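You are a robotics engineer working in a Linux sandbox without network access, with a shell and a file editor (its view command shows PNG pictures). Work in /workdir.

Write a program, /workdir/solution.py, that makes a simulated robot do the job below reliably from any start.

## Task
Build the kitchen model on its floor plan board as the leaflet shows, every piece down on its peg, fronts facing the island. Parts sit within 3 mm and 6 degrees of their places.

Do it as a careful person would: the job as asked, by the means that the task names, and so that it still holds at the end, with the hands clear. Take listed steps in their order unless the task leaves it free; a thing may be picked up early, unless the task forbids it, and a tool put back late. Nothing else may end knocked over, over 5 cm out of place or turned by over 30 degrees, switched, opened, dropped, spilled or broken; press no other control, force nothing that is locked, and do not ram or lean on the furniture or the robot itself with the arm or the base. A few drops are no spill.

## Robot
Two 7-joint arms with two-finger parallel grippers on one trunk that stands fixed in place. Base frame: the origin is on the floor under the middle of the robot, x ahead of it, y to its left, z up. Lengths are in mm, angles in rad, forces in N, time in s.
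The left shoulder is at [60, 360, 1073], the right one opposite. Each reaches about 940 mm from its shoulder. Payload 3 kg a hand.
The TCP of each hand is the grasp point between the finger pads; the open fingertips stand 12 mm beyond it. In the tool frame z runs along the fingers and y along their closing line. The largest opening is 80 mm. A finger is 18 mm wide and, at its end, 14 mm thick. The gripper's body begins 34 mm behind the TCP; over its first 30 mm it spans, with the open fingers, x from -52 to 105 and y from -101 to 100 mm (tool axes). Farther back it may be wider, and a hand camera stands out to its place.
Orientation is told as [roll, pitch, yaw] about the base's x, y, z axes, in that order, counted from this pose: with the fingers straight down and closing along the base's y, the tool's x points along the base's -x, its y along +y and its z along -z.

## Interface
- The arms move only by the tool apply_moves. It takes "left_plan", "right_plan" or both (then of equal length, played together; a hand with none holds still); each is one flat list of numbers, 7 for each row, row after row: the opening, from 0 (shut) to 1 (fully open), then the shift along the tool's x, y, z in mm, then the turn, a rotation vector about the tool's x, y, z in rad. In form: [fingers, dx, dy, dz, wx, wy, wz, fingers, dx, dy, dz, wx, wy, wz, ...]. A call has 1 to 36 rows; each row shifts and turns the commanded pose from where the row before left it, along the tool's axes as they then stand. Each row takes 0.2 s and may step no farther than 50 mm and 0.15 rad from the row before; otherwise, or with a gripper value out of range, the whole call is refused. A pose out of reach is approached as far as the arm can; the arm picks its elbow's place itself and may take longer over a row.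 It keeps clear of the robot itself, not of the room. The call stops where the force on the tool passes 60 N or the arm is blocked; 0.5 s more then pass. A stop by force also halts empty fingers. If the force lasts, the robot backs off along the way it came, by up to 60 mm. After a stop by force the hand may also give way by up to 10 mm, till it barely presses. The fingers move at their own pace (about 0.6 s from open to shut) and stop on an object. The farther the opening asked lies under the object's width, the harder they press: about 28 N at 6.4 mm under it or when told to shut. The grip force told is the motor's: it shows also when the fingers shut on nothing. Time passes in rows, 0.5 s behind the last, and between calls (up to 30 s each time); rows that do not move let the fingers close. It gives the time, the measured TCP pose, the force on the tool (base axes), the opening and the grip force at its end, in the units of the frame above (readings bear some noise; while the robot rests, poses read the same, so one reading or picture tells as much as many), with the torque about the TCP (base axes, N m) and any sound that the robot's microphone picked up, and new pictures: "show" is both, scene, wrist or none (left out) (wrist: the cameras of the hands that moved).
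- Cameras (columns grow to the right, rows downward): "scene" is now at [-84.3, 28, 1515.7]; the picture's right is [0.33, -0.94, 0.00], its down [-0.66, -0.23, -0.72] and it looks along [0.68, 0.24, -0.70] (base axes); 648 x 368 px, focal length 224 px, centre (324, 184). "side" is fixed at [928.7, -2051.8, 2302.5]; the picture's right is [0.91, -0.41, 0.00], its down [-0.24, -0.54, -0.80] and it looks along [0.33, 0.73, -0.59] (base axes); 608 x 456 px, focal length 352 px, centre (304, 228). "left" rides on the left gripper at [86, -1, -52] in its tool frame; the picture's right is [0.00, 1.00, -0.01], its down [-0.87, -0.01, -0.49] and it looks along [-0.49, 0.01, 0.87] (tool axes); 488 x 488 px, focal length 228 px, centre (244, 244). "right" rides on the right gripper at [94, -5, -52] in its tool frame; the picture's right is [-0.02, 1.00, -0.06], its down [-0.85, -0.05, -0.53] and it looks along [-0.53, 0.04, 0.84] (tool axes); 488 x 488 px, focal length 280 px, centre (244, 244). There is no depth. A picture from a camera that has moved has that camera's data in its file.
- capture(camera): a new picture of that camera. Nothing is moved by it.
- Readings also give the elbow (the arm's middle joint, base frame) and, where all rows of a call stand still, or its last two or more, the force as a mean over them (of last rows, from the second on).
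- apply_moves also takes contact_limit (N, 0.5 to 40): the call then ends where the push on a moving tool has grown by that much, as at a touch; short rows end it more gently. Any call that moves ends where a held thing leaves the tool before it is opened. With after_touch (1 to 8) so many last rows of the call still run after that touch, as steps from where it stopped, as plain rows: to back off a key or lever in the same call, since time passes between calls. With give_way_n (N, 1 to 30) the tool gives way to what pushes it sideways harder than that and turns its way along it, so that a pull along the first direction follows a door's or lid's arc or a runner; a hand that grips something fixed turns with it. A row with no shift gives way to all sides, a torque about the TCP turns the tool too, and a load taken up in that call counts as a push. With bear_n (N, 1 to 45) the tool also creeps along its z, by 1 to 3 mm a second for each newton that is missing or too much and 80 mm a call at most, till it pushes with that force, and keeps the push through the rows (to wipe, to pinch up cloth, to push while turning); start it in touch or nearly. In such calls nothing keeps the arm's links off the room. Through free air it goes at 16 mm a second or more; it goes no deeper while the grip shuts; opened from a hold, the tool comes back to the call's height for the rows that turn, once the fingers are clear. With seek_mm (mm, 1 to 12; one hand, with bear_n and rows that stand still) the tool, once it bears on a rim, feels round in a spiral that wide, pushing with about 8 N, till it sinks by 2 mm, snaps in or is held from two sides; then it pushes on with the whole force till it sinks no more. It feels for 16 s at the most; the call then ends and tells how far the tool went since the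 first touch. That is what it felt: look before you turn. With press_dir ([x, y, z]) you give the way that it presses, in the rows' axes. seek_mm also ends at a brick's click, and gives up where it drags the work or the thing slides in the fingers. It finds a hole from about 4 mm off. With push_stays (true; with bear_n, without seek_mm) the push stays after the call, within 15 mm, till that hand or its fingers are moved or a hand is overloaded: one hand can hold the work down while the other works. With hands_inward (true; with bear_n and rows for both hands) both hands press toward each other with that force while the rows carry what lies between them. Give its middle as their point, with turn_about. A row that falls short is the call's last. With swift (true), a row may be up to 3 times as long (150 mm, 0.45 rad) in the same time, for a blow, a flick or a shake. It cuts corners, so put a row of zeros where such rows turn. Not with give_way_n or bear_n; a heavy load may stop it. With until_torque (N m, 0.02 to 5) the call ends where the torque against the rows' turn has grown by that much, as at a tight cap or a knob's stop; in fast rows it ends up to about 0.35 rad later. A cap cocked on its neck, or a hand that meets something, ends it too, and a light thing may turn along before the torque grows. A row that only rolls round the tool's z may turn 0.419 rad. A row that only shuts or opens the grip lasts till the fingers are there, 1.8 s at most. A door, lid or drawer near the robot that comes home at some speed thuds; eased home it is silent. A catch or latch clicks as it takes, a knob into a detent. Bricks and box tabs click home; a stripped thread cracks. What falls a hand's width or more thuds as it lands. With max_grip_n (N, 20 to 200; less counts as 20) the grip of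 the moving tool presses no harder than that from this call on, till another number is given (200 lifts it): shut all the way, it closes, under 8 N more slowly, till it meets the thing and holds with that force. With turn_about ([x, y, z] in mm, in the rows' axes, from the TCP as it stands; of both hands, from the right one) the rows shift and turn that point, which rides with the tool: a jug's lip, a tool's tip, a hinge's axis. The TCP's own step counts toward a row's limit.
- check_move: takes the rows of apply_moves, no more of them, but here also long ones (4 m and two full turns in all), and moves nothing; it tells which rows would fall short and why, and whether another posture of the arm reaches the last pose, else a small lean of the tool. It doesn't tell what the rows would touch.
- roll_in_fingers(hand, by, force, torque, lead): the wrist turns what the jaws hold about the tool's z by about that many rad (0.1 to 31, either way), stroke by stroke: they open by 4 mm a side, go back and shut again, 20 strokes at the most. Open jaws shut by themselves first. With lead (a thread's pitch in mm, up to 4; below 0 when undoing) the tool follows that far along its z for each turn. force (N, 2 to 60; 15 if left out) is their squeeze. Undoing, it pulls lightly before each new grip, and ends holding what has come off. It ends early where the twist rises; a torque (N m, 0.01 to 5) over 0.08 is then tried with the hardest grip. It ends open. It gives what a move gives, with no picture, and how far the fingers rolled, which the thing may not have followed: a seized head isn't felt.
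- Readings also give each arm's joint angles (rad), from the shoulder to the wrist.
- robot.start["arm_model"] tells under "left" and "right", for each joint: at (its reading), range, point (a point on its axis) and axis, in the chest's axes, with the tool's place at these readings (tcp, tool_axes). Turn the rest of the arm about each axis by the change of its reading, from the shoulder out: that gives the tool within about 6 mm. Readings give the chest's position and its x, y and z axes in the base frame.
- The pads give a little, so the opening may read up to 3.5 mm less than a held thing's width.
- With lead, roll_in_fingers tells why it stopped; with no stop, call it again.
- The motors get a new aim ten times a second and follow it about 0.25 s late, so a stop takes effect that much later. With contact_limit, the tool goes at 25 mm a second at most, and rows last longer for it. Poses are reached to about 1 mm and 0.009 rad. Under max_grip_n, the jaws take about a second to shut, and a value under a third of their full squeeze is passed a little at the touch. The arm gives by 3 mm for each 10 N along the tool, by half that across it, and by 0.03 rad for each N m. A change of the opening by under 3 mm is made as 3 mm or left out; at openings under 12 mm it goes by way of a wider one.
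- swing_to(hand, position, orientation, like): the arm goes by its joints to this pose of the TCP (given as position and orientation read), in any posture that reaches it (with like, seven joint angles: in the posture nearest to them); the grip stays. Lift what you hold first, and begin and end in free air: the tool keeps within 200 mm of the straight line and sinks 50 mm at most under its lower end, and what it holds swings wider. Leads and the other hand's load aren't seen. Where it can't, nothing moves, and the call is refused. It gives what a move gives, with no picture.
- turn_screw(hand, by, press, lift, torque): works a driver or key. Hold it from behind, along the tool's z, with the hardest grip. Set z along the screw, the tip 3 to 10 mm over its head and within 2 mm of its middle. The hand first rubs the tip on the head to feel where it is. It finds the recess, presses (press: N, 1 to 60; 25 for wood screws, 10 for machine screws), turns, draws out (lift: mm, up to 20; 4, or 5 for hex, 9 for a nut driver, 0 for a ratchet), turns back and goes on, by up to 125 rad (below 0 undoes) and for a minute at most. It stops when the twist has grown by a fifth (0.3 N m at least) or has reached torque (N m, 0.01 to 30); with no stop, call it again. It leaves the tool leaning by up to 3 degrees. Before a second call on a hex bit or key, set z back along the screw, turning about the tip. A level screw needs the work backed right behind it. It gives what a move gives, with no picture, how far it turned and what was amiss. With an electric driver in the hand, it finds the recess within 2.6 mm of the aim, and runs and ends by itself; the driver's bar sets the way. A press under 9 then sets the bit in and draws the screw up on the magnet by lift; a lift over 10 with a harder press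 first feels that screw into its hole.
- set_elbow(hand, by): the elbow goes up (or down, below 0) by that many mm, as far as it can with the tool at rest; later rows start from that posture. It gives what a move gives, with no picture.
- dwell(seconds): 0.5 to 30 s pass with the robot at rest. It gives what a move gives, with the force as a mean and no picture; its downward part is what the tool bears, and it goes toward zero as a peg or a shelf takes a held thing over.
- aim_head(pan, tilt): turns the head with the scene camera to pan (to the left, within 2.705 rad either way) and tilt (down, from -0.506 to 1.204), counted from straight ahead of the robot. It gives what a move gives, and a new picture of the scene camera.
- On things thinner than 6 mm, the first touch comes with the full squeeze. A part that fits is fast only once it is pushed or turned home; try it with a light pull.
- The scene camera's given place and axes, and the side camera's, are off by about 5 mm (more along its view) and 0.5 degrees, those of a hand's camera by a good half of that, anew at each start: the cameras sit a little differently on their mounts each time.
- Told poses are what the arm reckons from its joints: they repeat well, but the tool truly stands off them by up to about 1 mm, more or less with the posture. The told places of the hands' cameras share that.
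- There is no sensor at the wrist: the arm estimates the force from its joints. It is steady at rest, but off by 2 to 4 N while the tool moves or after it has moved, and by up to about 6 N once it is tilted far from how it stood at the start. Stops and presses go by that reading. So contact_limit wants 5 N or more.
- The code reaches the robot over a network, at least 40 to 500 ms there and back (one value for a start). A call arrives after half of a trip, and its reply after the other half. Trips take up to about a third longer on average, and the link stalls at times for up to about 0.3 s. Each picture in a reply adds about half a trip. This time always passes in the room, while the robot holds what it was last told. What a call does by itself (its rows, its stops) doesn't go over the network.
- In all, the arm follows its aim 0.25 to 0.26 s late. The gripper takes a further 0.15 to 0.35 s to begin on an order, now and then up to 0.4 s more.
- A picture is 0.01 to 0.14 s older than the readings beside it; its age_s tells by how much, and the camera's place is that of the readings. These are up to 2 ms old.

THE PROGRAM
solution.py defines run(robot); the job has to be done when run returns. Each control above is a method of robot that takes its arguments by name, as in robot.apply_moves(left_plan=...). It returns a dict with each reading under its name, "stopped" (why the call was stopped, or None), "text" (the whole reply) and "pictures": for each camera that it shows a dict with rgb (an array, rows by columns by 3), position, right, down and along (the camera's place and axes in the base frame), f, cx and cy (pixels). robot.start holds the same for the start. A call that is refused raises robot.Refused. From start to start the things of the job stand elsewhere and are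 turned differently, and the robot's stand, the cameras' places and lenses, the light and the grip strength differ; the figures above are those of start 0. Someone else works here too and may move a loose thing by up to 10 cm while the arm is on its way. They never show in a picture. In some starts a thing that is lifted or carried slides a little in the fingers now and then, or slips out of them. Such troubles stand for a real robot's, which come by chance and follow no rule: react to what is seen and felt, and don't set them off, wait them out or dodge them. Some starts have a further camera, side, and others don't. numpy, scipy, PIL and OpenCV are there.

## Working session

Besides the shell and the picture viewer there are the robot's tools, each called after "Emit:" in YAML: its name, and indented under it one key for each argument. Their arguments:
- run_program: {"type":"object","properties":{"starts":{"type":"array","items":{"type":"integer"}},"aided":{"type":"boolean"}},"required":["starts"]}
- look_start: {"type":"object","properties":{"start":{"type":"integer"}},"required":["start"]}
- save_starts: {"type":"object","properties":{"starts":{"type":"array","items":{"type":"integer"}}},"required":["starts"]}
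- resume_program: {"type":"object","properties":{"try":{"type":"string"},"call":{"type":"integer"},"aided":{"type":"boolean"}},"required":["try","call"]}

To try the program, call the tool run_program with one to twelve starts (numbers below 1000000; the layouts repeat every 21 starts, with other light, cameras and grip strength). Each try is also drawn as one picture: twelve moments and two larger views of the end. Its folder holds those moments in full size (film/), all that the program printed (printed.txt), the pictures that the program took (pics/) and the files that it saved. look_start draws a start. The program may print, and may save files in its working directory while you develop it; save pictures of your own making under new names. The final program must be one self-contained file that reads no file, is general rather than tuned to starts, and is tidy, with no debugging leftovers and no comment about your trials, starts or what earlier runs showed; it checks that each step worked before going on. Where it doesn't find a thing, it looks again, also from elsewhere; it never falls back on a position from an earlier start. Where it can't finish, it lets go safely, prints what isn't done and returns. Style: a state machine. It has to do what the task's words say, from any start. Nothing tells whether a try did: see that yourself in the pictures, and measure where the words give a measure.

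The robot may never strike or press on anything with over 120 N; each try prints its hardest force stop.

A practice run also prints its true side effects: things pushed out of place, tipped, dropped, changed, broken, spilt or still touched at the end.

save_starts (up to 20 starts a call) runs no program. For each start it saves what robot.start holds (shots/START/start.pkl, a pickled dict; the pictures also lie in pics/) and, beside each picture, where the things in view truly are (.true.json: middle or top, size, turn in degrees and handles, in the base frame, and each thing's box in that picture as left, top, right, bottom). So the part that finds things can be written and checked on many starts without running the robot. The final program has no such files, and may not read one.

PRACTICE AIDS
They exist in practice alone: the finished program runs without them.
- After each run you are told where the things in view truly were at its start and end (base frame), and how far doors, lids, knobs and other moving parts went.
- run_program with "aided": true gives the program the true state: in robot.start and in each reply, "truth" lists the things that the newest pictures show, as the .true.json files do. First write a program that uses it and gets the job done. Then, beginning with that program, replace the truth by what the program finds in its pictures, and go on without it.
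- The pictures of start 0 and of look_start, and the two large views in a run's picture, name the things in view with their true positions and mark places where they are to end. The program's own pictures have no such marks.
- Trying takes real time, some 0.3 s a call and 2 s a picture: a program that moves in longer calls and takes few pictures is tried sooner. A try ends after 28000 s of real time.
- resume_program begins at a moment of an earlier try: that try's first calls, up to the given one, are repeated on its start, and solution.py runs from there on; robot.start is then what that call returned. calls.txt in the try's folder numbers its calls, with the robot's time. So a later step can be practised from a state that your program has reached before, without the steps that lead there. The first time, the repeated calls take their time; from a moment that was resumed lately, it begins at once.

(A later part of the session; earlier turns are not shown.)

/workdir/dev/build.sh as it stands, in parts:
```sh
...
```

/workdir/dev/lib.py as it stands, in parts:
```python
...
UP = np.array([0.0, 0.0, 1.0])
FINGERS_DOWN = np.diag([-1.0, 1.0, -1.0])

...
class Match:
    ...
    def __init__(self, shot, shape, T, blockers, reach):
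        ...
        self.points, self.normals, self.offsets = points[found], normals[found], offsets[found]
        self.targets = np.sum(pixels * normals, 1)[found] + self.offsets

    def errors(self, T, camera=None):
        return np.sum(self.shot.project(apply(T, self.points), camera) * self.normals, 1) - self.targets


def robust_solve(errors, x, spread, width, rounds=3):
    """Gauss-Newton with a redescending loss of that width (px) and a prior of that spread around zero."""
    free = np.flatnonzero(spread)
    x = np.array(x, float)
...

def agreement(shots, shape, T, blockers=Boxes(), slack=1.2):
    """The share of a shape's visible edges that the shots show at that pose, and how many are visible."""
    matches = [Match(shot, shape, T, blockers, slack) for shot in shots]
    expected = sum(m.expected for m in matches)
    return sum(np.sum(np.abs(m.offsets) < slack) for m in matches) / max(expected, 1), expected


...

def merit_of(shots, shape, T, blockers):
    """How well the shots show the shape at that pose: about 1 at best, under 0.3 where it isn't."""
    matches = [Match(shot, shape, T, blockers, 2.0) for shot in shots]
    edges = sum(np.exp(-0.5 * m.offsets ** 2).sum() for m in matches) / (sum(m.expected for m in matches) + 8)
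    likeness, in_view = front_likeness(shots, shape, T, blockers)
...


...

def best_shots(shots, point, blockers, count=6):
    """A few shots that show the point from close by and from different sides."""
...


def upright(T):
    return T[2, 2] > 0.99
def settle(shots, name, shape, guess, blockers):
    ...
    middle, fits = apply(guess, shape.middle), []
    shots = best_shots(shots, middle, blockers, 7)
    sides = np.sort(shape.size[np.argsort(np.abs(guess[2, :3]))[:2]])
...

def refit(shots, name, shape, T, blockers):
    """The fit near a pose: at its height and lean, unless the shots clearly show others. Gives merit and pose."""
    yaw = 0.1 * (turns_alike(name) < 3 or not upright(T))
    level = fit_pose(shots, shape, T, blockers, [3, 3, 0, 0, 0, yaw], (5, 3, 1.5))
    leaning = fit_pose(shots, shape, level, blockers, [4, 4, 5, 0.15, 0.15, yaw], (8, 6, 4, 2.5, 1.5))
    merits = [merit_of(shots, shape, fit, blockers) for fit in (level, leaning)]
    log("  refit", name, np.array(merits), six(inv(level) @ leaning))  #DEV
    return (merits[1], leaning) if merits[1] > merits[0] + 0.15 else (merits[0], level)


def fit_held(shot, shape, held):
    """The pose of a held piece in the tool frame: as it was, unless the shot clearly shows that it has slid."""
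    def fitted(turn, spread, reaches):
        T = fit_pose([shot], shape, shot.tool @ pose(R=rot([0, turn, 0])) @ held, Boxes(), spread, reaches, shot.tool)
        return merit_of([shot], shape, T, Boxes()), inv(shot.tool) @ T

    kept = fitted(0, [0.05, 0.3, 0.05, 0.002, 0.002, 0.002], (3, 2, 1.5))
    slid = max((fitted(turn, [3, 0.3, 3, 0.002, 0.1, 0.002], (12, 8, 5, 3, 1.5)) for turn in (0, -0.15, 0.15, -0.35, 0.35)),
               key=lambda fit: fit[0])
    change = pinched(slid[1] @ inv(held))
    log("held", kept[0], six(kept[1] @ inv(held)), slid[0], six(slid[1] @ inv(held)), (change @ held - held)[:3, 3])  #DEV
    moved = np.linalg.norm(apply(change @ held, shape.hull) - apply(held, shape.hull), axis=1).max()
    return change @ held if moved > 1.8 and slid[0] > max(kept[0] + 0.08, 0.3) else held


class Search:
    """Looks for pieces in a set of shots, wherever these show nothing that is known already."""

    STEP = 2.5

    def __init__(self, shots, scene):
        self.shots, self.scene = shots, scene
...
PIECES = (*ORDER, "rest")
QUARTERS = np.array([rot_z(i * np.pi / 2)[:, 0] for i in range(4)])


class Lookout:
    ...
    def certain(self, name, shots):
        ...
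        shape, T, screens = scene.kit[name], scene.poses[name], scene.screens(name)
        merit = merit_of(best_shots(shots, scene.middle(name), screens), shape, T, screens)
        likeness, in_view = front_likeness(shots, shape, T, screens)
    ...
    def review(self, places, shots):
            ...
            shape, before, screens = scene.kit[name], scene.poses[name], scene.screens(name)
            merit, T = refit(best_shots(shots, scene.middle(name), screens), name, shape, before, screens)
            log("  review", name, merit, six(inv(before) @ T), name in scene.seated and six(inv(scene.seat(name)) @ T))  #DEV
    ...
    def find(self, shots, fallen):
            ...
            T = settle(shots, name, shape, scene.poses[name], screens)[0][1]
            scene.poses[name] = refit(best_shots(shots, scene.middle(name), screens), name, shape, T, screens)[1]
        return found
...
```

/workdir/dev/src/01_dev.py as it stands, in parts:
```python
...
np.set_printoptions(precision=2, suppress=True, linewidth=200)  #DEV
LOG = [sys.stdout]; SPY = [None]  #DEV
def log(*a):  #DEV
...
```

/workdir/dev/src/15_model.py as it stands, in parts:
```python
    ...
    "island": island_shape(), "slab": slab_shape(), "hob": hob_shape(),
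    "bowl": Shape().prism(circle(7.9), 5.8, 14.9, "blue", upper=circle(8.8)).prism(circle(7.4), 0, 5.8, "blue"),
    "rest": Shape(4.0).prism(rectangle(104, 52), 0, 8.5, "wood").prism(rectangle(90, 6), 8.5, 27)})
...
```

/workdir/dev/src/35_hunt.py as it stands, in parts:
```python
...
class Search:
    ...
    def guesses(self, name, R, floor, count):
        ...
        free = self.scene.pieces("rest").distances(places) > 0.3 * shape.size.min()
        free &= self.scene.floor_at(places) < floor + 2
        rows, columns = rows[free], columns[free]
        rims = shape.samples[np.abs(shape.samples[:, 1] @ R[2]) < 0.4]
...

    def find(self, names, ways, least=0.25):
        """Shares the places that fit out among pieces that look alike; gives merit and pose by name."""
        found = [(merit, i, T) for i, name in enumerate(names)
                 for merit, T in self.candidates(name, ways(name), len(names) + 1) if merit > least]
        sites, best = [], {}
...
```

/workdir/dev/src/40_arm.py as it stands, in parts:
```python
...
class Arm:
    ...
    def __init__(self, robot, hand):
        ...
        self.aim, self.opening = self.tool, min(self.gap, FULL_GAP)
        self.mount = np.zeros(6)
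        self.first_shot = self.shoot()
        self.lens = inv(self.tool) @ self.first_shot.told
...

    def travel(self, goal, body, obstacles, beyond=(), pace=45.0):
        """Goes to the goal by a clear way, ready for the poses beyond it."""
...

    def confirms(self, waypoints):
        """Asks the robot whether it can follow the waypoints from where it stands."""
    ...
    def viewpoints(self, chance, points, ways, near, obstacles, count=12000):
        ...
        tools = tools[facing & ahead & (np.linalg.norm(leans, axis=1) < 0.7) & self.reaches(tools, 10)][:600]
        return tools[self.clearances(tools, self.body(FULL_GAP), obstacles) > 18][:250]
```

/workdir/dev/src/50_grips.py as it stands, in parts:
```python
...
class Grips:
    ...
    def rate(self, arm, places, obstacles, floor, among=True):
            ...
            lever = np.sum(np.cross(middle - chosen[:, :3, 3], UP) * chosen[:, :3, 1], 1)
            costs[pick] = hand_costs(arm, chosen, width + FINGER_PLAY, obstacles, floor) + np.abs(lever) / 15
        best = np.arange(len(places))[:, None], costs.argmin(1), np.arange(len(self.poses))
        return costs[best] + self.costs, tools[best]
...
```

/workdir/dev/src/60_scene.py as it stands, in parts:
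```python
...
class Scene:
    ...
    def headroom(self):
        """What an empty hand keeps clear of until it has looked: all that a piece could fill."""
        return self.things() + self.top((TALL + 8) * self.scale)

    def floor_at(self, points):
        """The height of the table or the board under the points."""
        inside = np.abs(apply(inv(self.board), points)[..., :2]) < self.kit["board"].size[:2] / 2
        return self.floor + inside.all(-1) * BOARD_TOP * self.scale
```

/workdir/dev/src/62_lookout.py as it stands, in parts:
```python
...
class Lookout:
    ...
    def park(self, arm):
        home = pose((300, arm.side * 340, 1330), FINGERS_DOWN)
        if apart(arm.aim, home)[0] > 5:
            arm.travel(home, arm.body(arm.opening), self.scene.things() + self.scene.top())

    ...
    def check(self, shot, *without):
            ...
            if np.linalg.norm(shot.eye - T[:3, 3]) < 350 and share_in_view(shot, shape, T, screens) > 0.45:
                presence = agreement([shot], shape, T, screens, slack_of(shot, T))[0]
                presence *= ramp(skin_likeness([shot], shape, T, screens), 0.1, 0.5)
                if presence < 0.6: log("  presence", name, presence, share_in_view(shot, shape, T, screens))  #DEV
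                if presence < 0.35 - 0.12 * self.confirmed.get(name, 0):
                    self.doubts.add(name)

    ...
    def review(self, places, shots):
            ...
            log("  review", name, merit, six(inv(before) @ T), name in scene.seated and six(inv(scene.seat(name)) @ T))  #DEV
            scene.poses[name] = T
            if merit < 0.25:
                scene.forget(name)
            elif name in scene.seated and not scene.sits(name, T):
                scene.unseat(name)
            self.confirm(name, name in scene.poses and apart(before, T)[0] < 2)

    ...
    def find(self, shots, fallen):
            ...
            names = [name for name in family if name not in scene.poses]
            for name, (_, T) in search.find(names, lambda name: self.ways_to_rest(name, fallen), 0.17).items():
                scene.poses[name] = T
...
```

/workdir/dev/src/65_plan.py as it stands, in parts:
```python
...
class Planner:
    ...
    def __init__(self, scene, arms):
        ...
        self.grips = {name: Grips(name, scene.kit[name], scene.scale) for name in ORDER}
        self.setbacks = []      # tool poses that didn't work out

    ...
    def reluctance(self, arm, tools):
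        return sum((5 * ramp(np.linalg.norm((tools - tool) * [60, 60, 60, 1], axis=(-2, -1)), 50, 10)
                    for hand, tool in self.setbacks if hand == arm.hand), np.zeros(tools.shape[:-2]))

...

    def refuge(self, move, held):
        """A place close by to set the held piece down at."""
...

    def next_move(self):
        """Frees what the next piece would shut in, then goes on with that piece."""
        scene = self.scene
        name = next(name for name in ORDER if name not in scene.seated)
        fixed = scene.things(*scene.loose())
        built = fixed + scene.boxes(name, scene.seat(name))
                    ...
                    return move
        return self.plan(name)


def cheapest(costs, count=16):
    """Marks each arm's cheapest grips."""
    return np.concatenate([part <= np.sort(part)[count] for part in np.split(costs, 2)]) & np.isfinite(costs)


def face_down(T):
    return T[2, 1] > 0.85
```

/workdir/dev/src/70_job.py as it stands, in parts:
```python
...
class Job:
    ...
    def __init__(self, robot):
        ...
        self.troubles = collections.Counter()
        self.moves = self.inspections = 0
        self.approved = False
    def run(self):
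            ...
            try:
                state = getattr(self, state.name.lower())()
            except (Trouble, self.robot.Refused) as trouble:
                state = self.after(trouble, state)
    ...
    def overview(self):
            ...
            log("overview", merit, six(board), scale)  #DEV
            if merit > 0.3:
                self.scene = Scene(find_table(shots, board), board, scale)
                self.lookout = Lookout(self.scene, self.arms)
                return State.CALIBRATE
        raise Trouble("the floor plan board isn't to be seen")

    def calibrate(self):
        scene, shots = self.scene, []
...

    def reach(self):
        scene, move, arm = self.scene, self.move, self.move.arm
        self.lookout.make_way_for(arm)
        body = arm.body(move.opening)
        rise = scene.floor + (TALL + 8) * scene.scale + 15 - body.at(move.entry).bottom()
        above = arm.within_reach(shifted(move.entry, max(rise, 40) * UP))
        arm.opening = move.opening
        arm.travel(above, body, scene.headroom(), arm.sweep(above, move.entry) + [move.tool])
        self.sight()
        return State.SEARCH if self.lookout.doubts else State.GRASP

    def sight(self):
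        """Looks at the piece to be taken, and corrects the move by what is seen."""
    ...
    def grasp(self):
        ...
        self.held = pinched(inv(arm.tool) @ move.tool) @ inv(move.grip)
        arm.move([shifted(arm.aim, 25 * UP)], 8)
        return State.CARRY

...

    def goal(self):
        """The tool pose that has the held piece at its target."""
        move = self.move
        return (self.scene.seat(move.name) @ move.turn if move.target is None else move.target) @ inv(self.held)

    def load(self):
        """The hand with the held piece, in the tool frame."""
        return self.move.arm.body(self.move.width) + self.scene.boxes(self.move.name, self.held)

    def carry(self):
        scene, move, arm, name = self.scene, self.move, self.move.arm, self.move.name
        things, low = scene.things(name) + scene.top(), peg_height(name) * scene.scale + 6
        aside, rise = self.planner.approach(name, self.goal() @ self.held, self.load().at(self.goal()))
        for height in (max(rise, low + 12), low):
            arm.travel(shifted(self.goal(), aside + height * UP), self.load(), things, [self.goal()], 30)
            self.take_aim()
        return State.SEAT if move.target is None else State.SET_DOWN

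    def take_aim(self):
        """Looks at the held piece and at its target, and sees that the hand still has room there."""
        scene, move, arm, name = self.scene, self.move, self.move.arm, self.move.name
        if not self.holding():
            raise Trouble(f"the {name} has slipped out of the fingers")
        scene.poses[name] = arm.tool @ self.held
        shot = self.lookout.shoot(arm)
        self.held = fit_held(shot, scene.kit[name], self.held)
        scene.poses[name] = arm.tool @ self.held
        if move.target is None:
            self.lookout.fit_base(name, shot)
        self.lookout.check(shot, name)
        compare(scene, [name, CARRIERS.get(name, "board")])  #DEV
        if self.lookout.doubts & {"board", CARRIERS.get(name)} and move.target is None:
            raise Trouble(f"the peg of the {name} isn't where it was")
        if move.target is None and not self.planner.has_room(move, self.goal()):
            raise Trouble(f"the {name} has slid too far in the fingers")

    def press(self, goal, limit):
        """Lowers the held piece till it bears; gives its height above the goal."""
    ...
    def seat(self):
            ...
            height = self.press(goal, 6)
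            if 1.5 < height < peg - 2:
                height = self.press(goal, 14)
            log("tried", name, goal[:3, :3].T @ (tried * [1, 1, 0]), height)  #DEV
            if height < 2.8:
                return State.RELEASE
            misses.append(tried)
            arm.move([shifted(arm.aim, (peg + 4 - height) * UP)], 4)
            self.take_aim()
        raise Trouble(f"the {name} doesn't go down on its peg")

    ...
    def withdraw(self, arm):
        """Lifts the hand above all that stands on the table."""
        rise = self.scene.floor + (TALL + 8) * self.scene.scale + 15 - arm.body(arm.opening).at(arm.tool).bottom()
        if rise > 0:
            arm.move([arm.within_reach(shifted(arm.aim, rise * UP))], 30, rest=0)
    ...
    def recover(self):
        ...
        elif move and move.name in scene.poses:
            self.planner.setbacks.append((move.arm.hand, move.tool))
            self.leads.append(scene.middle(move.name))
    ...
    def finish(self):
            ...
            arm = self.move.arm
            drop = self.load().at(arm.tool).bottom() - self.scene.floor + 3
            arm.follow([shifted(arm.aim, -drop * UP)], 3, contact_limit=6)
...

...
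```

```bash
cd /workdir/dev; grep -h "^swing" ../runs/012_start17/log.txt | cut -c1-230 | head -14; grep -c "^swing" ../runs/012_*/log.txt; grep -n -B8 -A3 "forearm" ../runs/012_start17/log.txt | cut -c1-260 | head -40; grep -n -B3 -A1 "no way" ../runs/012_start6/log.txt | cut -c1-220 | sed -n 1,40p
```

```text
swing left [ 0.71  0.89 -0.71  1.62  0.64  0.45  1.51] [ 0.7   0.87 -0.69  1.62  0.61  0.44  1.51] [0.35 0.01] t: 221.2
swing left [ 0.83  0.98 -0.88  1.6   0.89  0.52  1.37] [ 0.81  0.97 -0.85  1.59  0.85  0.52  1.4 ] [0.25 0.01] t: 222.3
swing left [ 0.59  0.4  -0.17  2.14  0.11  0.64  0.44] [ 0.58  0.38 -0.16  2.14  0.1   0.63  0.46] [0.21 0.  ] t: 294.4
swing left [ 0.28  0.38  0.14  2.14 -0.09  0.63  0.58] [ 0.29  0.38  0.13  2.14 -0.09  0.63  0.58] [0.38 0.  ] t: 295.7
swing right [ 1.    0.84 -0.38  1.61  0.37  0.88 -1.16] [ 0.99  0.76 -0.34  1.62  0.33  0.82 -1.16] [0.2 0. ] t: 326.8
swing right [ 0.66  0.73  0.05  1.63 -0.05  0.79 -0.94] [ 0.64  0.73  0.07  1.63 -0.07  0.79 -0.93] [0.67 0.01] t: 328.2
swing left [ 0.75  0.35 -0.13  2.21  0.07  0.61  0.66] [ 0.74  0.34 -0.12  2.21  0.06  0.6   0.68] [0.23 0.  ] t: 698.5
swing left [ 0.43  0.34  0.18  2.21 -0.11  0.6   0.79] [ 0.45  0.34  0.16  2.2  -0.1   0.61  0.79] [0.21 0.  ] t: 699.8
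swing right [-0.13 -0.89  0.09  2.12  0.08  1.9  -0.04] [-0.12 -0.87  0.09  2.13  0.08  1.89 -0.04] [0.57 0.  ] t: 706.2
swing right [ 0.15 -0.87 -0.03  2.13 -0.02  1.88  0.13] [ 0.15 -0.87 -0.03  2.13 -0.02  1.88  0.12] [0.14 0.  ] t: 707.5
swing left [ 0.62  0.32  0.03  1.9   0.07  0.94 -1.58] [ 0.65  0.32  0.01  1.89  0.08  0.95 -1.59] [0.44 0.  ] t: 854.1
swing right [ 0.82 -1.01 -0.27  2.1  -0.27  2.    0.55] [ 0.77 -0.95 -0.29  2.11 -0.25  1.94  0.5 ] [0.36 0.  ] t: 862.0
swing right [ 0.44 -0.94 -0.13  2.11 -0.13  1.94  0.31] [ 0.41 -0.89 -0.15  2.12 -0.12  1.9   0.28] [0.32 0.  ] t: 863.3
swing right [ 0.07 -0.87  0.01  2.13  0.01  1.88  0.07] [ 0.07 -0.87  0.01  2.13  0.01  1.88  0.07] [0.32 0.  ] t: 864.7
../runs/012_start16/log.txt:160
../runs/012_start17/log.txt:79
../runs/012_start6/log.txt:23
918-== SEARCH t=941.4
919-  pic 662 left
920-  pic 665 left
921-  pic 668 left
922-  pic 671 left
923-  pic 674 left
924-swing left [ 0.79  0.   -0.19  2.3  -0.07  0.69 -0.16] [ 1.14  0.01 -0.54  2.3  -0.07  0.69 -0.16] [0.47 0.  ] t: 962.2
925-swing left [ 0.43  0.    0.16  2.3  -0.08  0.69 -0.16] [ 1.14  0.01 -0.54  2.3  -0.07  0.69 -0.16] [0.37 0.  ] t: 964.1
926:TROUBLE SEARCH the left arm was stopped (stopped in row 13 (left hand): the arm was blocked (forearm on something outside); the commanded pose is now the measured one)
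927-== RECOVER t=968.2
928-== SEARCH t=969.0
929-  pic 682 left
348-route drawers 3.311 9.215
349-move drawers left tool [382.53 546.72 774.94] [ 0.24  0.66 -0.71] 31.857 48.857 grip [-8.28  0.   43.32] to [464.36 145.51 744.36] False 0.0
350-== REACH t=585.1
351:no way True [ 300.  340. 1330.] [400.08 549.88 884.64] [-0.11 -0.87  0.09  2.13  0.07  1.89 -0.04]
352-TROUBLE REACH the left arm has no clear way
--
379-route drawers 7.877 9.233
380-move drawers left tool [382.5  546.83 758.51] [ 0.24  0.67 -0.71] 31.857 48.857 grip [-8.28  0.   26.9 ] to [456.68  -4.3  744.36] False 0.0
381-== REACH t=610.2
382:no way True [ 501.09  465.29 1003.19] [399.53 549.88 884.64] [ 0.18 -0.05 -0.34  2.27 -0.22  1.19 -2.71]
383-TROUBLE REACH the left arm has no clear way
--
410-route drawers 12.516 9.2
411-move drawers left tool [382.54 546.78 774.94] [ 0.25  0.66 -0.71] 31.857 48.857 grip [-8.28  0.   43.32] to [464.36 145.51 744.36] False 0.0
412-== REACH t=627.6
413:no way True [385.21 461.14 958.83] [400.69 550.1  884.64] [ 0.01 -0.43 -0.32  2.8  -0.23  0.85 -0.65]
414-TROUBLE REACH the left arm has no clear way
--
441-route drawers 17.089 9.237
442-move drawers left tool [382.56 546.56 758.51] [ 0.24  0.67 -0.71] 31.857 48.857 grip [-8.28  0.   26.9 ] to [456.68  -4.3  744.36] False 0.0
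443-== REACH t=645.8
444:no way True [487.91 401.14 950.41] [399.96 549.68 884.64] [ 0.06 -0.22 -0.17  2.74 -0.61  0.41 -1.92]
445-TROUBLE REACH the left arm has no clear way
--
472-route drawers 21.665 9.207
473-move drawers left tool [382.48 546.44 774.94] [ 0.25  0.66 -0.71] 31.857 48.857 grip [-8.28  0.   43.32] to [464.36 145.51 744.36] False 0.0
474-== REACH t=666.2
475:no way True [432.16 438.74 941.6 ] [400.92 549.8  884.64] [-0.28 -0.27  0.12  2.74 -0.2   0.7   0.07]
476-TROUBLE REACH the left arm has no clear way
--
503-route drawers 26.301 9.211
504-move drawers left tool [382.31 546.55 758.51] [ 0.24  0.66 -0.71] 31.857 48.857 grip [-8.28  0.   26.9 ] to [456.68  -4.3  744.36] False 0.0
505-== REACH t=685.9
506:no way True [447.06 444.93 922.23] [400.26 549.78 884.64] [-0.05 -0.15 -0.09  2.67 -0.49  0.74 -2.81]
507-TROUBLE REACH the left arm has no clear way
--
534-route drawers 30.875 9.176
535-move drawers left tool [382.41 546.53 774.94] [ 0.24  0.66 -0.71] 31.857 48.857 grip [-8.28  0.   43.32] to [464.36 145.51 744.36] False 0.0
536-== REACH t=706.0
537:no way True [437.51 476.65 958.57] [400.56 549.82 884.64] [-0.62 -0.39  0.44  2.93  0.45  0.23  0.78]
```

```bash
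cd /workdir/dev && cat > t16.py <<'E'
from rl import *
R=Run('012_start6');n=[int(l.split()[1]) for l in open(R.d+'/log.txt').readlines()[:348] if l.startswith('  pic')][-1]
S=R.scene(n);S.seated=list(ORDER[:2]);arms=R.arms();P=Planner(S,arms);move=P.plan('drawers');arm=move.arm
body=arm.body(move.opening)
rise = S.floor + (TALL + 8) * S.scale + 15 - body.at(move.entry).bottom()
above = arm.within_reach(shifted(move.entry, max(rise, 40) * UP))
print(arm.span(move.entry),arm.span(above),rise,arm.lean_and_heading(above),arm.twist(above))
for up in (0,15,30,50,100,200,445):
    T=arm.within_reach(shifted(above,up*UP));print(up,T[:3,3],arm.span(T),arm.clearances(T[None],body,S.headroom()), body.at(T).gaps(S.headroom(),24).min(0).round(0)[:5])
print(apply(inv(S.table),move.entry[:3,3]))
E
python3 t16.py
```

```text
route drawers 3.268 9.101
move drawers left tool [382.53 546.72 774.94] [ 0.24  0.66 -0.71] 31.857 48.857 grip [-8.28  0.   43.32] to [464.36 145.51 744.36] False 0.0
255.595232651331 222.96413862872748 109.70758038248982 (array([ 0.74, -0.27,  0.  ]), np.float64(-1.918595545686157)) 1.3117059188225035
0 [400.08 549.88 884.64] 222.96413862872748 [4.5] [ 5. 24. 24. 24. 24.]
15 [403.66 550.53 899.64] 222.89445815987833 [3.67] [ 4. 24. 24. 24. 24.]
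30 [406.39 551.02 914.64] 222.8896874249452 [3.04] [ 3. 24. 24. 24. 24.]
50 [408.7  551.44 934.64] 222.94075677353928 [2.51] [ 3. 24. 24. 24. 24.]
100 [407.51 551.22 984.64] 222.93026269446523 [2.78] [ 3. 24. 24. 24. 24.]
200 [ 400.08  549.88 1084.64] 246.71154336992018 [4.5] [ 5. 24. 24. 24. 24.]
445 [ 400.08  549.88 1329.64] 418.6515618507091 [4.5] [ 5. 24. 24. 24. 24.]
[-244.19  423.57   43.32]
```

```bash
cd /workdir/dev && cat > /tmp/e.py <<'E'
import sys; sys.path.insert(0,'/workdir/dev')
from ed import *
sub('20_edges.py',
'''        self.targets = np.sum(pixels * normals, 1)[found] + self.offsets
''','''        self.targets = np.sum(pixels * normals, 1)[found] + self.offsets
        self.unseen = tones[~found], (pixels + 3 * normals)[~found]

    def due(self, lenient):
        """How many edges ought to show. Leniently, none is due before a background of its own tone."""
        tones, beyond = self.unseen
        return self.expected - sum(np.sum(sample(self.shot.likeness(tone), beyond[tones == tone]) > 0.5)
                                   for tone in ("dark", "stone") if lenient and tone in tones)
''',
'''def agreement(shots, shape, T, blockers=Boxes(), slack=1.2):''','''def agreement(shots, shape, T, blockers=Boxes(), slack=1.2, lenient=False):''',
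'''    expected = sum(m.expected for m in matches)
    return''','''    expected = sum(m.due(lenient) for m in matches)
    return''',
'''def merit_of(shots, shape, T, blockers):''','''def merit_of(shots, shape, T, blockers, lenient=False):''',
'''(sum(m.expected for m in matches) + 8)''','''(sum(m.due(lenient) for m in matches) + 8)''')
cut('35_hunt.py','def best_shots','def upright','''def best_shots(shots, shape, T, blockers, count=6):
    """A few shots that show the shape from close by and from different sides."""
    points = apply(T, shape.middle + 0.4 * CORNER_SIGNS * shape.size)
    shares = np.array([shot.sees(points, blockers, 6).mean() for shot in shots])
    rays = np.array([shot.eye - points.mean(0) for shot in shots]).reshape(-1, 3)
    worth, chosen = np.sqrt(shares) / np.maximum(np.linalg.norm(rays, axis=1), 200), []
    while len(chosen) < count and worth.max(initial=0) > bool(chosen) / 900:
        i = worth.argmax()
        chosen.append(shots[i])
        worth *= np.clip(np.linalg.norm(unit(rays) - unit(rays[i]), axis=1) / 0.6, 0, 1) ** 0.5
    return chosen


''')
sub('35_hunt.py','best_shots(shots, middle, blockers, 7)','best_shots(shots, shape, guess, blockers, 7)')
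cut('35_hunt.py','def refit','class Search','''def refit(shots, name, shape, T, blockers):
    """The fit near a pose: at its height and lean, unless the shots clearly show others. Gives merit and pose."""
    yaw = 0.1 * (turns_alike(name) < 3 or not upright(T))
    level = fit_pose(shots, shape, T, blockers, [3, 3, 0, 0, 0, yaw], (5, 3, 1.5))
    merit = merit_of(shots, shape, level, blockers, True)
    leans = [np.zeros(3), *(0.2 * QUARTERS @ rot_z(-yaw_of(T)))][:1 if merit > 0.6 else 5]
    guesses = [nudged(level, np.array([0, 0, 2 * lean.any(), *lean]), apply(level, shape.middle)) for lean in leans]
    leaning = max((fit_pose(shots, shape, guess, blockers, [4, 4, 5, 0.15, 0.15, yaw], (8, 6, 4, 2.5, 1.5))
                   for guess in guesses), key=lambda fit: merit_of(shots, shape, fit, blockers))
    other = merit_of(shots, shape, leaning, blockers, True)
    log("  refit", name, len(shots), merit, other, six(inv(level) @ leaning))  #DEV
    return (other, leaning) if other > max(merit + 0.15, 0.4) else (merit, level)


def fit_slide(shot, shape, held):
    """The pose of a held piece in the tool frame if the shot clearly shows that it has slid, else None."""
    def fitted(turn, spread, reaches):
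        return fit_pose([shot], shape, shot.tool @ pose(R=rot([0, turn, 0])) @ held, Boxes(), spread, reaches, shot.tool)

    kept = fitted(0, [0.3, 0.3, 0.3, 0.002, 0.004, 0.002], (3, 2, 1.5))
    slid = max((fitted(turn, [3, 0.3, 3, 0.002, 0.1, 0.002], (12, 8, 5, 3, 1.5)) for turn in (0, -0.15, 0.15, -0.3, 0.3)),
               key=lambda fit: merit_of([shot], shape, fit, Boxes()) - 0.1 * apart(kept, fit)[1])
    before, after = (merit_of([shot], shape, fit, Boxes(), True) for fit in (kept, slid))
    now = pinched(inv(shot.tool) @ slid @ inv(held)) @ held
    moved = np.linalg.norm(apply(now, shape.hull) - apply(held, shape.hull), axis=1).max()
    log("held", before, six(inv(shot.tool) @ kept @ inv(held)), after, six(now @ inv(held)), moved)  #DEV
    fit_slide.last = before, after, moved, now  #DEV
    return now if moved > 1.8 and after > max(before + 0.2, 0.35) else None


''')
sub('62_lookout.py','''QUARTERS = np.array([rot_z(i * np.pi / 2)[:, 0] for i in range(4)])
''','',
'merit = merit_of(best_shots(shots, scene.middle(name), screens), shape','merit = merit_of(best_shots(shots, shape, T, screens), shape',
'refit(best_shots(shots, scene.middle(name), screens), name, shape, before','refit(best_shots(shots, shape, before, screens), name, shape, before',
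'refit(best_shots(shots, scene.middle(name), screens), name, shape, T','refit(best_shots(shots, shape, T, screens), name, shape, T')
sub('00_head.py','FINGERS_DOWN = ','QUARTERS = np.array([[1.0, 0, 0], [0, 1, 0], [-1, 0, 0], [0, -1, 0]])\nFINGERS_DOWN = ')
E
python3 /tmp/e.py && sh build.sh && cat > t15.py <<'E'
from rl import *
import lib
lib.LOG[0]=open('/dev/null','w')
C=pickle.load(open('/tmp/held.pkl','rb'))
def foot(A,B): return np.linalg.norm(A[:3,3]-B[:3,3])
rng=np.random.default_rng(0);N=0;st=[];gaps=[]
for r,n,k,j,S,sh in C:
    shape=kit_at(S.scale)[k];held=inv(sh.tool)@S.poses[k]
    a=fit_slide(sh,shape,held);b,af,mv,_=fit_slide.last;gaps.append((af-b)*(mv>1.8))
    if a is not None or (af-b>.1 and mv>1.8): print('FALSE' if a is not None else 'near',r,n,k,j,np.round([b,af,mv],2))
    if j==0:
      for _ in range(3):
        h=pose((rng.normal(0,1.5),0,rng.uniform(-4,0)),rot([0,rng.uniform(-.3,.3),0]))@held
        a=fit_slide(sh,shape,h);e=foot(h if a is None else a,held);st.append(e)
        if e>2: print('miss' if a is None else 'off',r,n,k,np.round([*fit_slide.last[:3],foot(h,held),e,np.degrees(apart(h if a is None else a,held)[1])],2))
print(len(st),np.percentile(st,[50,75,90]))
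E
time python3 t15.py
```

```text
miss start16 306 drawers [0.68 0.85 4.44 2.73 2.73 6.12]
miss start16 306 drawers [0.72 0.85 4.51 2.78 2.78 3.73]
miss start16 536 narrow cabinet [0.5  0.59 4.4  3.99 3.99 4.23]
off start16 815 dishwasher [0.22 0.62 5.66 7.66 3.41 6.2 ]
miss start16 997 sink [ 0.08  0.27 16.78  8.15  8.15  9.2 ]
miss start16 997 sink [ 0.03  0.28  4.79  6.9   6.9  14.82]
miss start16 1097 wall [0.72 0.89 4.16 3.71 3.71 1.86]
miss start16 1164 oven [0.78 0.89 4.38 3.98 3.98 2.41]
off start16 1257 bowl [ 0.13  0.49 13.12  3.26 11.72  9.56]
FALSE start16 1293 hob 2 [0.12 0.42 6.5 ]
miss start16 1497 bowl [0.37 0.48 3.5  3.82 3.82 8.39]
off start16 1497 bowl [0.15 0.51 6.92 5.08 3.52 1.2 ]
off start16 1497 bowl [0.07 0.49 6.04 3.99 2.63 0.12]
miss start16 1518 hob [ 0.4   0.29  3.62  4.45  4.45 12.68]
miss start17 264 sink [0.49 0.68 4.42 3.43 3.43 2.46]
miss start17 366 microwave [0.78 0.89 3.19 2.67 2.67 2.21]
miss start17 387 fridge [0.72 0.9  3.91 3.38 3.38 0.42]
near start17 390 fridge 1 [0.51 0.7  3.54]
miss start17 524 bowl [ 0.23  0.15  7.21  5.21  5.21 10.52]
off start17 524 bowl [ 0.18  0.39 20.18  3.86 21.71 59.13]
off start17 549 hob [ 0.2   0.67  2.64  3.33  2.12 14.15]
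miss start17 1490 slab [ 0.    0.05  5.91  4.65  4.65 11.24]
miss start17 1490 slab [0.05 0.05 8.1  4.4  4.4  7.44]
miss start17 1490 slab [ 0.01  0.01  4.39  8.55  8.55 16.62]
144 [0.72 1.01 3.43]
real	0m11.737s
user	0m11.655s
sys	0m0.280s
```

```bash
cd /workdir/dev && cat > /tmp/v.py <<'E'
import sys; sys.path.insert(0,'/workdir/dev')
from rl import *
C=pickle.load(open('/tmp/held.pkl','rb'));ims=[]
for r,n,k,j,S,sh in C:
    if (k in('bowl','hob') and j==0) or n in (997,1293): ims.append(over(sh,[(kit_at(S.scale)[k],S.poses[k],(0,255,0))],S.middle(k),40,300))
mos(ims,'/tmp/o.png',5,1);print(len(ims))
E
python3 /tmp/v.py
```

```text
9
```

View /tmp/o.png

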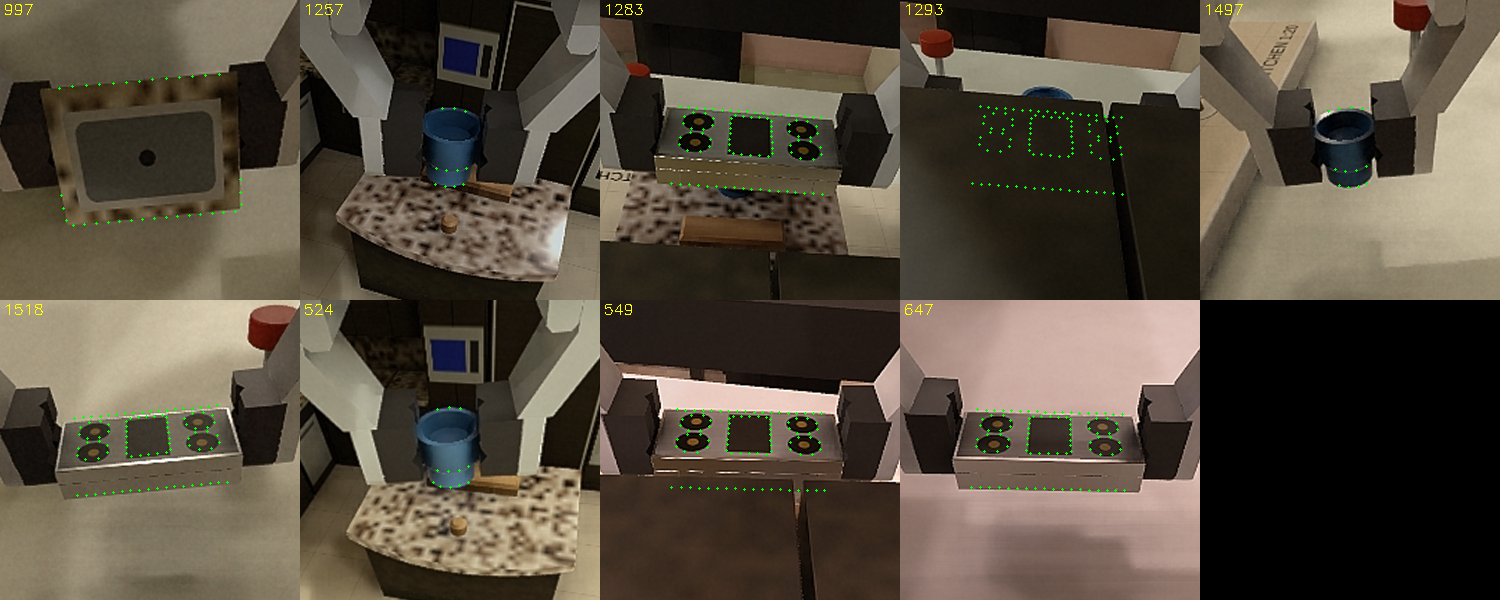

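```bash
cd /workdir/dev && cat > /tmp/e.py <<'E'
import sys; sys.path.insert(0,'/workdir/dev')
from ed import *
sub('15_model.py','''Shape().prism(circle(7.9), 5.8, 14.9, "blue", upper=circle(8.8)).prism(circle(7.4), 0, 5.8, "blue"),''',
'''Shape().prism(circle(7.9), 5.8, 14.9, "blue", -UP, circle(8.8)).prism(circle(7.4), 0, 5.8, "blue", UP),''')
cut('35_hunt.py','def fit_slide','class Search','''def fit_slide(shot, shape, held, blockers):
    """The pose of a held piece in the tool frame if the shot clearly shows that it has slid, else None."""
    def fitted(turn, spread, reaches):
        return fit_pose([shot], shape, shot.tool @ pose(R=rot([0, turn, 0])) @ held, blockers, spread, reaches, shot.tool)

    def likelihood(fit):
        shift, turn = apart(fit @ inv(held), shot.tool)
        return merit_of([shot], shape, fit, blockers) - (shift / 25) ** 2 - (turn / 1.5) ** 2

    kept = fitted(0, [0.3, 0.3, 0.3, 0.002, 0.004, 0.002], (3, 2, 1.5))
    slid = max([kept] + [fitted(turn, [3, 0.3, 3, 0.002, 0.1, 0.002], (12, 8, 5, 3, 1.5))
                         for turn in (0, -0.15, 0.15, -0.3, 0.3)], key=likelihood)
    before, after = (merit_of([shot], shape, fit, blockers, True) for fit in (kept, slid))
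    now = pinched(inv(shot.tool) @ slid @ inv(held)) @ held
    moved = np.linalg.norm(apply(now, shape.hull) - apply(held, shape.hull), axis=1).max()
    log("held", before, six(inv(shot.tool) @ kept @ inv(held)), after, six(now @ inv(held)), moved)  #DEV
    fit_slide.last = before, after, moved, now  #DEV
    return now if moved > 1.8 and after > max(before + 0.1, 0.45) else None


''')
# arm
sub('40_arm.py','''        self.mount = np.zeros(6)
''','''        self.home = pose((300, self.side * 340, 1330), FINGERS_DOWN)
        self.other_arm = Boxes.spanning((-200, 385, -205 * self.side, -480 * self.side, 1300, 1660),
                                        (-100, 170, -250 * self.side, -470 * self.side, 700, 1300))
        self.mount = np.zeros(6)
''')
cut('40_arm.py','    def travel','    def confirms','''    def rehearse(self, joints, start, goal, body, obstacles, beyond):
        """The posture in which such a journey would end, or None if there is no clear way."""
        way = self.route(start, goal, body, obstacles + self.other_arm)
        legs = way and self.legs(joints, way, obstacles + self.other_arm, beyond)
        return legs[-1][-1] if legs else None

    def travel(self, goal, body, obstacles, beyond=(), pace=45.0):
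        """Goes to the goal by a clear way, ready for the poses beyond it. The other arm has to be at home."""
        obstacles = obstacles + self.other_arm
        way = self.route(self.aim, goal, body, obstacles)
        for _ in range(8 if way else 0):
            legs = self.legs(self.joints, way, obstacles, beyond)
            if not legs:
                break
            self.take_posture(legs[0][0])
            clear = len(self.track(self.joints, [*way, *beyond], obstacles))
            through = clear == len(way) + len(beyond)
            leg = way if through else way[:max(clear - 1, 0)]
            if leg and not self.confirms(leg):
                break
            if leg:
                self.move(leg, pace)
            if through:
                return
            way = way[len(leg):]
        log("no way", way is None, self.aim[:3, 3], goal[:3, 3], self.joints)  #DEV
        raise NoWay(f"the {self.hand} arm has no clear way")

''')
sub('40_arm.py','self.clearances(tools, self.body(FULL_GAP), obstacles) > 18','self.clearances(tools, self.body(FULL_GAP), obstacles + self.other_arm) > 18')
sub('50_grips.py','''            costs[pick] = hand_costs(arm, chosen, width + FINGER_PLAY, obstacles, floor) + np.abs(lever) / 15
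''','''            blind = obstacles.hide(middle + 5 * UP, (chosen @ arm.lens)[:, :3, 3])
            costs[pick] = hand_costs(arm, chosen, width + FINGER_PLAY, obstacles, floor) + np.abs(lever) / 15 + 1.5 * blind
''')
# lookout
sub('62_lookout.py','''        home = pose((300, arm.side * 340, 1330), FINGERS_DOWN)
        if apart(arm.aim, home)[0] > 5:
            arm.travel(home, arm''','''        if apart(arm.aim, arm.home)[0] > 5:
            arm.travel(arm.home, arm''',
'''                presence = agreement([shot], shape, T, screens, slack_of(shot, T))[0]
                presence *= ramp(skin_likeness([shot], shape, T, screens), 0.1, 0.5)
                if presence < 0.6: log("  presence", name, presence, share_in_view(shot, shape, T, screens))  #DEV
                if presence < 0.35 - 0.12 * self.confirmed.get(name, 0):
''','''                share, due = agreement([shot], shape, T, screens, slack_of(shot, T), True)
                presence = (share * due + 3) / (due + 4) * ramp(skin_likeness([shot], shape, T, screens), 0.1, 0.5)
                if presence < 0.6: log("  presence", name, presence, due, share_in_view(shot, shape, T, screens))  #DEV
                if presence < 0.38 - 0.12 * self.confirmed.get(name, 0):
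                    log("doubt", name, presence)  #DEV
''',
'''            if merit < 0.25:
                scene.forget(name)
            elif name in scene.seated and not scene.sits(name, T):
                scene.unseat(name)
''','''            if merit > 0.3:
                scene.poses[name] = T
                if name in scene.seated and not scene.sits(name, T):
                    scene.unseat(name)
            elif name not in scene.seated or skin_likeness(shots, shape, before, screens) < 0.45:
                scene.forget(name)
''','''  #DEV
            scene.poses[name] = T
            if merit > 0.3''','''  #DEV
            if merit > 0.3''',
'''lambda name: self.ways_to_rest(name, fallen), 0.17)''','''lambda name: self.ways_to_rest(name, fallen))''')
sub('35_hunt.py','''        free &= self.scene.floor_at(places) < floor + 2
''','''        free &= (self.scene.floor_at(places) < floor + 2) & (self.scene.floor_at(places, 25) > floor - 11)
''',
'''    def find(self, names, ways, least=0.25):''','''    def plausible(self, name, merit, T):
        """A fit mustn't run into a known piece, and one of a fallen piece has to be the more striking."""
        return (merit > (0.17 if upright(T) or name == "wall" else 0.3)
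                and self.scene.kit[name].cores.at(T).gap(self.scene.pieces("rest", *STOOLS)) > -5)

    def find(self, names, ways):''','if merit > least]','if self.plausible(name, merit, T)]')
sub('60_scene.py','''    def floor_at(self, points):
        """The height of the table or the board under the points."""''','''    def floor_at(self, points, margin=0.0):
        """The height of the table or the board, taken wider by a margin, under the points."""''','''.size[:2] / 2
        return self.floor''','''.size[:2] / 2 + margin
        return self.floor''',
'''        return self.things() + self.top((TALL + 8) * self.scale)
''','''        return self.things() + self.top((TALL + 8) * self.scale)

    def rise_to_clear(self, boxes):
        """How far the boxes have to rise to be well above all pieces."""
        return self.floor + (TALL + 8) * self.scale + 15 - boxes.bottom()
''')
# planner
sub('65_plan.py','''        self.setbacks = []      # tool poses that didn't work out''','''        self.setbacks = []      # hands and tool poses that didn't work out, each with a cost''',
'''        return sum((5 * ramp(np.linalg.norm((tools - tool) * [60, 60, 60, 1], axis=(-2, -1)), 50, 10)
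                    for hand, tool in self.setbacks''','''        return sum((cost * ramp(np.linalg.norm((tools - tool) * [90, 90, 90, 1], axis=(-2, -1)), 40, 10)
                    for hand, tool, cost in self.setbacks''',
'''    def refuge(self''','''    def way_in(self, move):
        """The journey of the empty hand to above the piece: goal, body, obstacles and the poses beyond."""
        body = move.arm.body(move.opening)
        above = move.arm.within_reach(shifted(move.entry, max(self.scene.rise_to_clear(body.at(move.entry)), 40) * UP))
        return above, body, self.scene.headroom(), move.arm.sweep(above, move.entry) + [move.tool]

    def goal(self, move, held):
        """The tool pose that has the held piece at its target."""
        return (self.scene.seat(move.name) @ move.turn if move.target is None else move.target) @ inv(held)

    def load(self, move, held):
        """The hand with the held piece, in the tool frame."""
        return move.arm.body(move.width) + self.scene.boxes(move.name, held)

    def way_over(self, move, held, high):
        """The journey of the held piece to above its neighbours at the target, or to just above its peg."""
        scene, goal, load = self.scene, self.goal(move, held), self.load(move, held)
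        aside, rise = self.approach(move.name, goal @ held, load.at(goal))
        low = peg_height(move.name) * scene.scale + 6
        hover = shifted(goal, aside + (max(rise, low + 12) if high else low) * UP)
        return move.arm.within_reach(hover) if high else hover, load, scene.things(move.name) + scene.top(), [goal]

    def feasible(self, move):
        """Rehearses a move; what the arm can't do is noted as a setback."""
        arm, held = move.arm, inv(move.grip)
        joints = arm.joints
        for start, journey in ((arm.aim, self.way_in(move)), (shifted(move.tool, 25 * UP), self.way_over(move, held, True))):
            joints = arm.rehearse(joints, start, *journey)
            if joints is None:
                log("infeasible", six(journey[-1][-1]))  #DEV
                self.setbacks.append((arm.hand, journey[-1][-1], 30.0))
                return False
        return True

    def refuge(self''',
'''    def next_move(self):
        """Frees what the next piece would shut in, then goes on with that piece."""
        scene = self.scene
        name = next(name for name in ORDER if name not in scene.seated)
''','''    def proposal(self):
        """Frees what the next piece would shut in, then goes on with that piece."""
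        scene, name = self.scene, self.scene.next_piece()
''','''        return self.plan(name)

''','''        return self.plan(name)

    def next_move(self):
        for _ in range(10):
            move = self.proposal()
            if not move or self.feasible(move):
                return move
        return None

''')
# job
cut('70_job.py','    def reach','    def sight','''    def reach(self):
        arm = self.move.arm
        self.lookout.make_way_for(arm)
        arm.opening = self.move.opening
        arm.travel(*self.planner.way_in(self.move))
        self.sight()
        return State.SEARCH if self.lookout.doubts else State.GRASP

''')
cut('70_job.py','    def goal(self)','    def press','''    def goal(self):
        return self.planner.goal(self.move, self.held)

    def carry(self):
        for high in (True, False):
            self.move.arm.travel(*self.planner.way_over(self.move, self.held, high), 30)
            if not self.take_aim(high):
                return State.CARRY
        return State.SEAT if self.move.target is None else State.SET_DOWN

    def take_aim(self, high=False):
        """Looks at the held piece and at its target. Tells whether to go on: a slide is measured from higher up."""
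        scene, move, arm, name = self.scene, self.move, self.move.arm, self.move.name
        if not self.holding():
            raise Trouble(f"the {name} has slipped out of the fingers")
        scene.poses[name] = arm.tool @ self.held
        shot = self.lookout.shoot(arm)
        slid = fit_slide(shot, scene.kit[name], self.held, scene.screens(name))
        if slid is not None: log("slid", "HL"[not high], six(slid @ inv(self.held))[[0, 2, 4]].round(1))  #DEV
        if slid is not None and high:
            self.held = slid
            scene.poses[name] = arm.tool @ slid
        elif slid is not None and self.second_looks < 2:
            self.second_looks += 1
            return False
        if move.target is None:
            self.lookout.fit_base(name, shot)
        self.lookout.check(shot, name)
        compare(scene, [name, CARRIERS.get(name, "board")])  #DEV
        if self.lookout.doubts & {"board", CARRIERS.get(name)} and move.target is None:
            raise Trouble(f"the peg of the {name} isn't where it was")
        if move.target is None and not self.planner.has_room(move, self.goal()):
            raise Trouble(f"the {name} has slid too far in the fingers")
        return True

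''')
sub('70_job.py','''            if 1.5 < height < peg - 2:
                height = self.press(goal, 14)
''','''            if 1.2 < height < peg + 1.5:
                height = self.press(goal, 16)
''','''            misses.append(tried)
            arm.move([shifted(arm.aim, (peg + 4 - height) * UP)], 4)
            self.take_aim()
''','''            misses.append((tried, height < peg - 1))
            arm.move([shifted(arm.aim, max(peg + 4 - height, 3) * UP)], 4)
            if not self.take_aim():
                return State.CARRY
''',
'''        arm.move([shifted(arm.aim, 25 * UP)], 8)
''','''        self.second_looks = 0
        arm.move([shifted(arm.aim, 25 * UP)], 8)
''','self.moves = self.inspections = 0','self.moves = self.second_looks = self.inspections = 0',
'''        rise = self.scene.floor + (TALL + 8) * self.scene.scale + 15 - arm.body(arm.opening).at(arm.tool).bottom()
''','''        rise = self.scene.rise_to_clear(arm.body(arm.opening).at(arm.tool))
''','self.goal()))\n','self.goal(), 5.0))\n','(move.arm.hand, move.tool))','(move.arm.hand, move.tool, 5.0))',
'self.load().at(arm.tool).bottom()','self.planner.load(self.move, self.held).at(arm.tool).bottom()',
'''    """The level offset at which the peg most likely is, after misses at these. It is surest along the closing line."""''',
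'''    """The level offset at which the peg most likely is; it is surest along the closing line.

    Each miss is an offset, and whether the piece sank as far as the peg's chamfer there.
    """''',
'''    for miss in misses:
        odds *= ramp(np.linalg.norm(grid[..., :2] - miss[:2], axis=2), 0.8, 1.9)
''','''    for miss, chamfer in misses:
        distance = np.linalg.norm(grid[..., :2] - miss[:2], axis=2)
        odds *= ramp(distance, 0.8, 1.9) * (1 - 0.8 * ramp(distance, 2.4, 3.2) * chamfer)
''',
'''            try:
                state = getattr''','''            if max(a.reply['t'] for a in self.arms) > CAP: state = State.FINISH  #DEV
            try:
                state = getattr''')
sub('01_dev.py','LOG = [sys.stdout];','CAP = 1900; LOG = [sys.stdout];')
E
python3 /tmp/e.py && sh build.sh && sed -i 's/fit_slide(sh,shape,\(held\|h\))/fit_slide(sh,shape,\1,S.screens(k))/' t15.py && python3 t15.py && sed -i "s/P.plan('drawers')/P.next_move()/" t16.py && time python3 t16.py
```

```text
miss start16 536 narrow cabinet [0.5  0.59 4.4  3.99 3.99 4.23]
off start16 815 dishwasher [0.22 0.62 5.66 7.66 3.41 6.2 ]
miss start16 997 sink [ 0.08  0.27 16.78  8.15  8.15  9.2 ]
miss start16 997 sink [0.06 0.37 7.32 5.03 5.03 8.04]
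miss start16 997 sink [ 0.03  0.28  4.79  6.9   6.9  14.82]
off start16 1497 bowl [0.13 0.56 6.87 5.08 3.75 2.21]
miss start16 1497 bowl [ 0.06  0.41 11.48  3.99  3.99  3.61]
miss start16 1518 hob [ 0.4   0.4   0.86  4.45  4.45 12.68]
FALSE start17 390 fridge 1 [0.51 0.7  3.6 ]
miss start17 524 bowl [ 0.2   0.2   0.34  5.21  5.21 10.52]
miss start17 524 bowl [ 0.17  0.42  8.2   3.86  3.86 12.1 ]
off start17 549 hob [ 0.16  0.66  2.22  3.33  2.48 14.41]
miss start17 1490 slab [ 0.    0.05  5.91  4.65  4.65 11.24]
miss start17 1490 slab [0.05 0.05 0.04 4.4  4.4  7.44]
miss start17 1490 slab [ 0.01  0.01  0.07  8.55  8.55 16.62]
144 [0.65 0.93 1.78]
route drawers 3.268 9.101
move drawers left tool [382.53 546.72 774.94] [ 0.24  0.66 -0.71] 31.857 48.857 grip [-8.28  0.   43.32] to [464.36 145.51 744.36] False 0.0
infeasible [ 382.53  546.72  774.94 -119.89  -84.06  -49.66]
route drawers 27.253 9.154
move drawers left tool [382.53 546.72 758.51] [ 0.24  0.66 -0.71] 31.857 48.857 grip [-8.28  0.   26.9 ] to [456.68  -4.3  744.36] False 0.0
infeasible [ 382.53  546.72  758.51 -119.89  -84.06  -49.66]
route drawers 56.844 9.101
move drawers left tool [382.53 546.72 774.94] [ 0.24  0.66 -0.71] 31.857 48.857 grip [-8.28  0.   43.32] to [464.36 145.51 744.36] False 0.0
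infeasible [ 382.53  546.72  774.94 -119.89  -84.06  -49.66]
route drawers 80.829 9.154
move drawers left tool [382.53 546.72 758.51] [ 0.24  0.66 -0.71] 31.857 48.857 grip [-8.28  0.   26.9 ] to [456.68  -4.3  744.36] False 0.0
infeasible [ 382.53  546.72  758.51 -119.89  -84.06  -49.66]
route drawers 110.421 9.101
move drawers left tool [382.53 546.72 774.94] [ 0.24  0.66 -0.71] 31.857 48.857 grip [-8.28  0.   43.32] to [464.36 145.51 744.36] False 0.0
infeasible [ 382.53  546.72  774.94 -119.89  -84.06  -49.66]
route drawers 134.405 9.154
move drawers left tool [382.53 546.72 758.51] [ 0.24  0.66 -0.71] 31.857 48.857 grip [-8.28  0.   26.9 ] to [456.68  -4.3  744.36] False 0.0
infeasible [ 382.53  546.72  758.51 -119.89  -84.06  -49.66]
route drawers 163.997 9.101
move drawers left tool [382.53 546.72 774.94] [ 0.24  0.66 -0.71] 31.857 48.857 grip [-8.28  0.   43.32] to [464.36 145.51 744.36] False 0.0
infeasible [ 382.53  546.72  774.94 -119.89  -84.06  -49.66]
route drawers 187.981 9.154
move drawers left tool [382.53 546.72 758.51] [ 0.24  0.66 -0.71] 31.857 48.857 grip [-8.28  0.   26.9 ] to [456.68  -4.3  744.36] False 0.0
infeasible [ 382.53  546.72  758.51 -119.89  -84.06  -49.66]
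route drawers 217.573 9.101
move drawers left tool [382.53 546.72 774.94] [ 0.24  0.66 -0.71] 31.857 48.857 grip [-8.28  0.   43.32] to [464.36 145.51 744.36] False 0.0
infeasible [ 382.53  546.72  774.94 -119.89  -84.06  -49.66]
route drawers 241.558 9.154
move drawers left tool [382.53 546.72 758.51] [ 0.24  0.66 -0.71] 31.857 48.857 grip [-8.28  0.   26.9 ] to [456.68  -4.3  744.36] False 0.0
infeasible [ 382.53  546.72  758.51 -119.89  -84.06  -49.66]Traceback (most recent call last):
  File "/workdir/dev/t16.py", line 3, in <module>
    S=R.scene(n);S.seated=list(ORDER[:2]);arms=R.arms();P=Planner(S,arms);move=P.next_move();arm=move.arm
                                                                                                 ^^^^^^^^
AttributeError: 'NoneType' object has no attribute 'arm'

real	0m9.191s
user	0m9.034s
sys	0m0.360s
```

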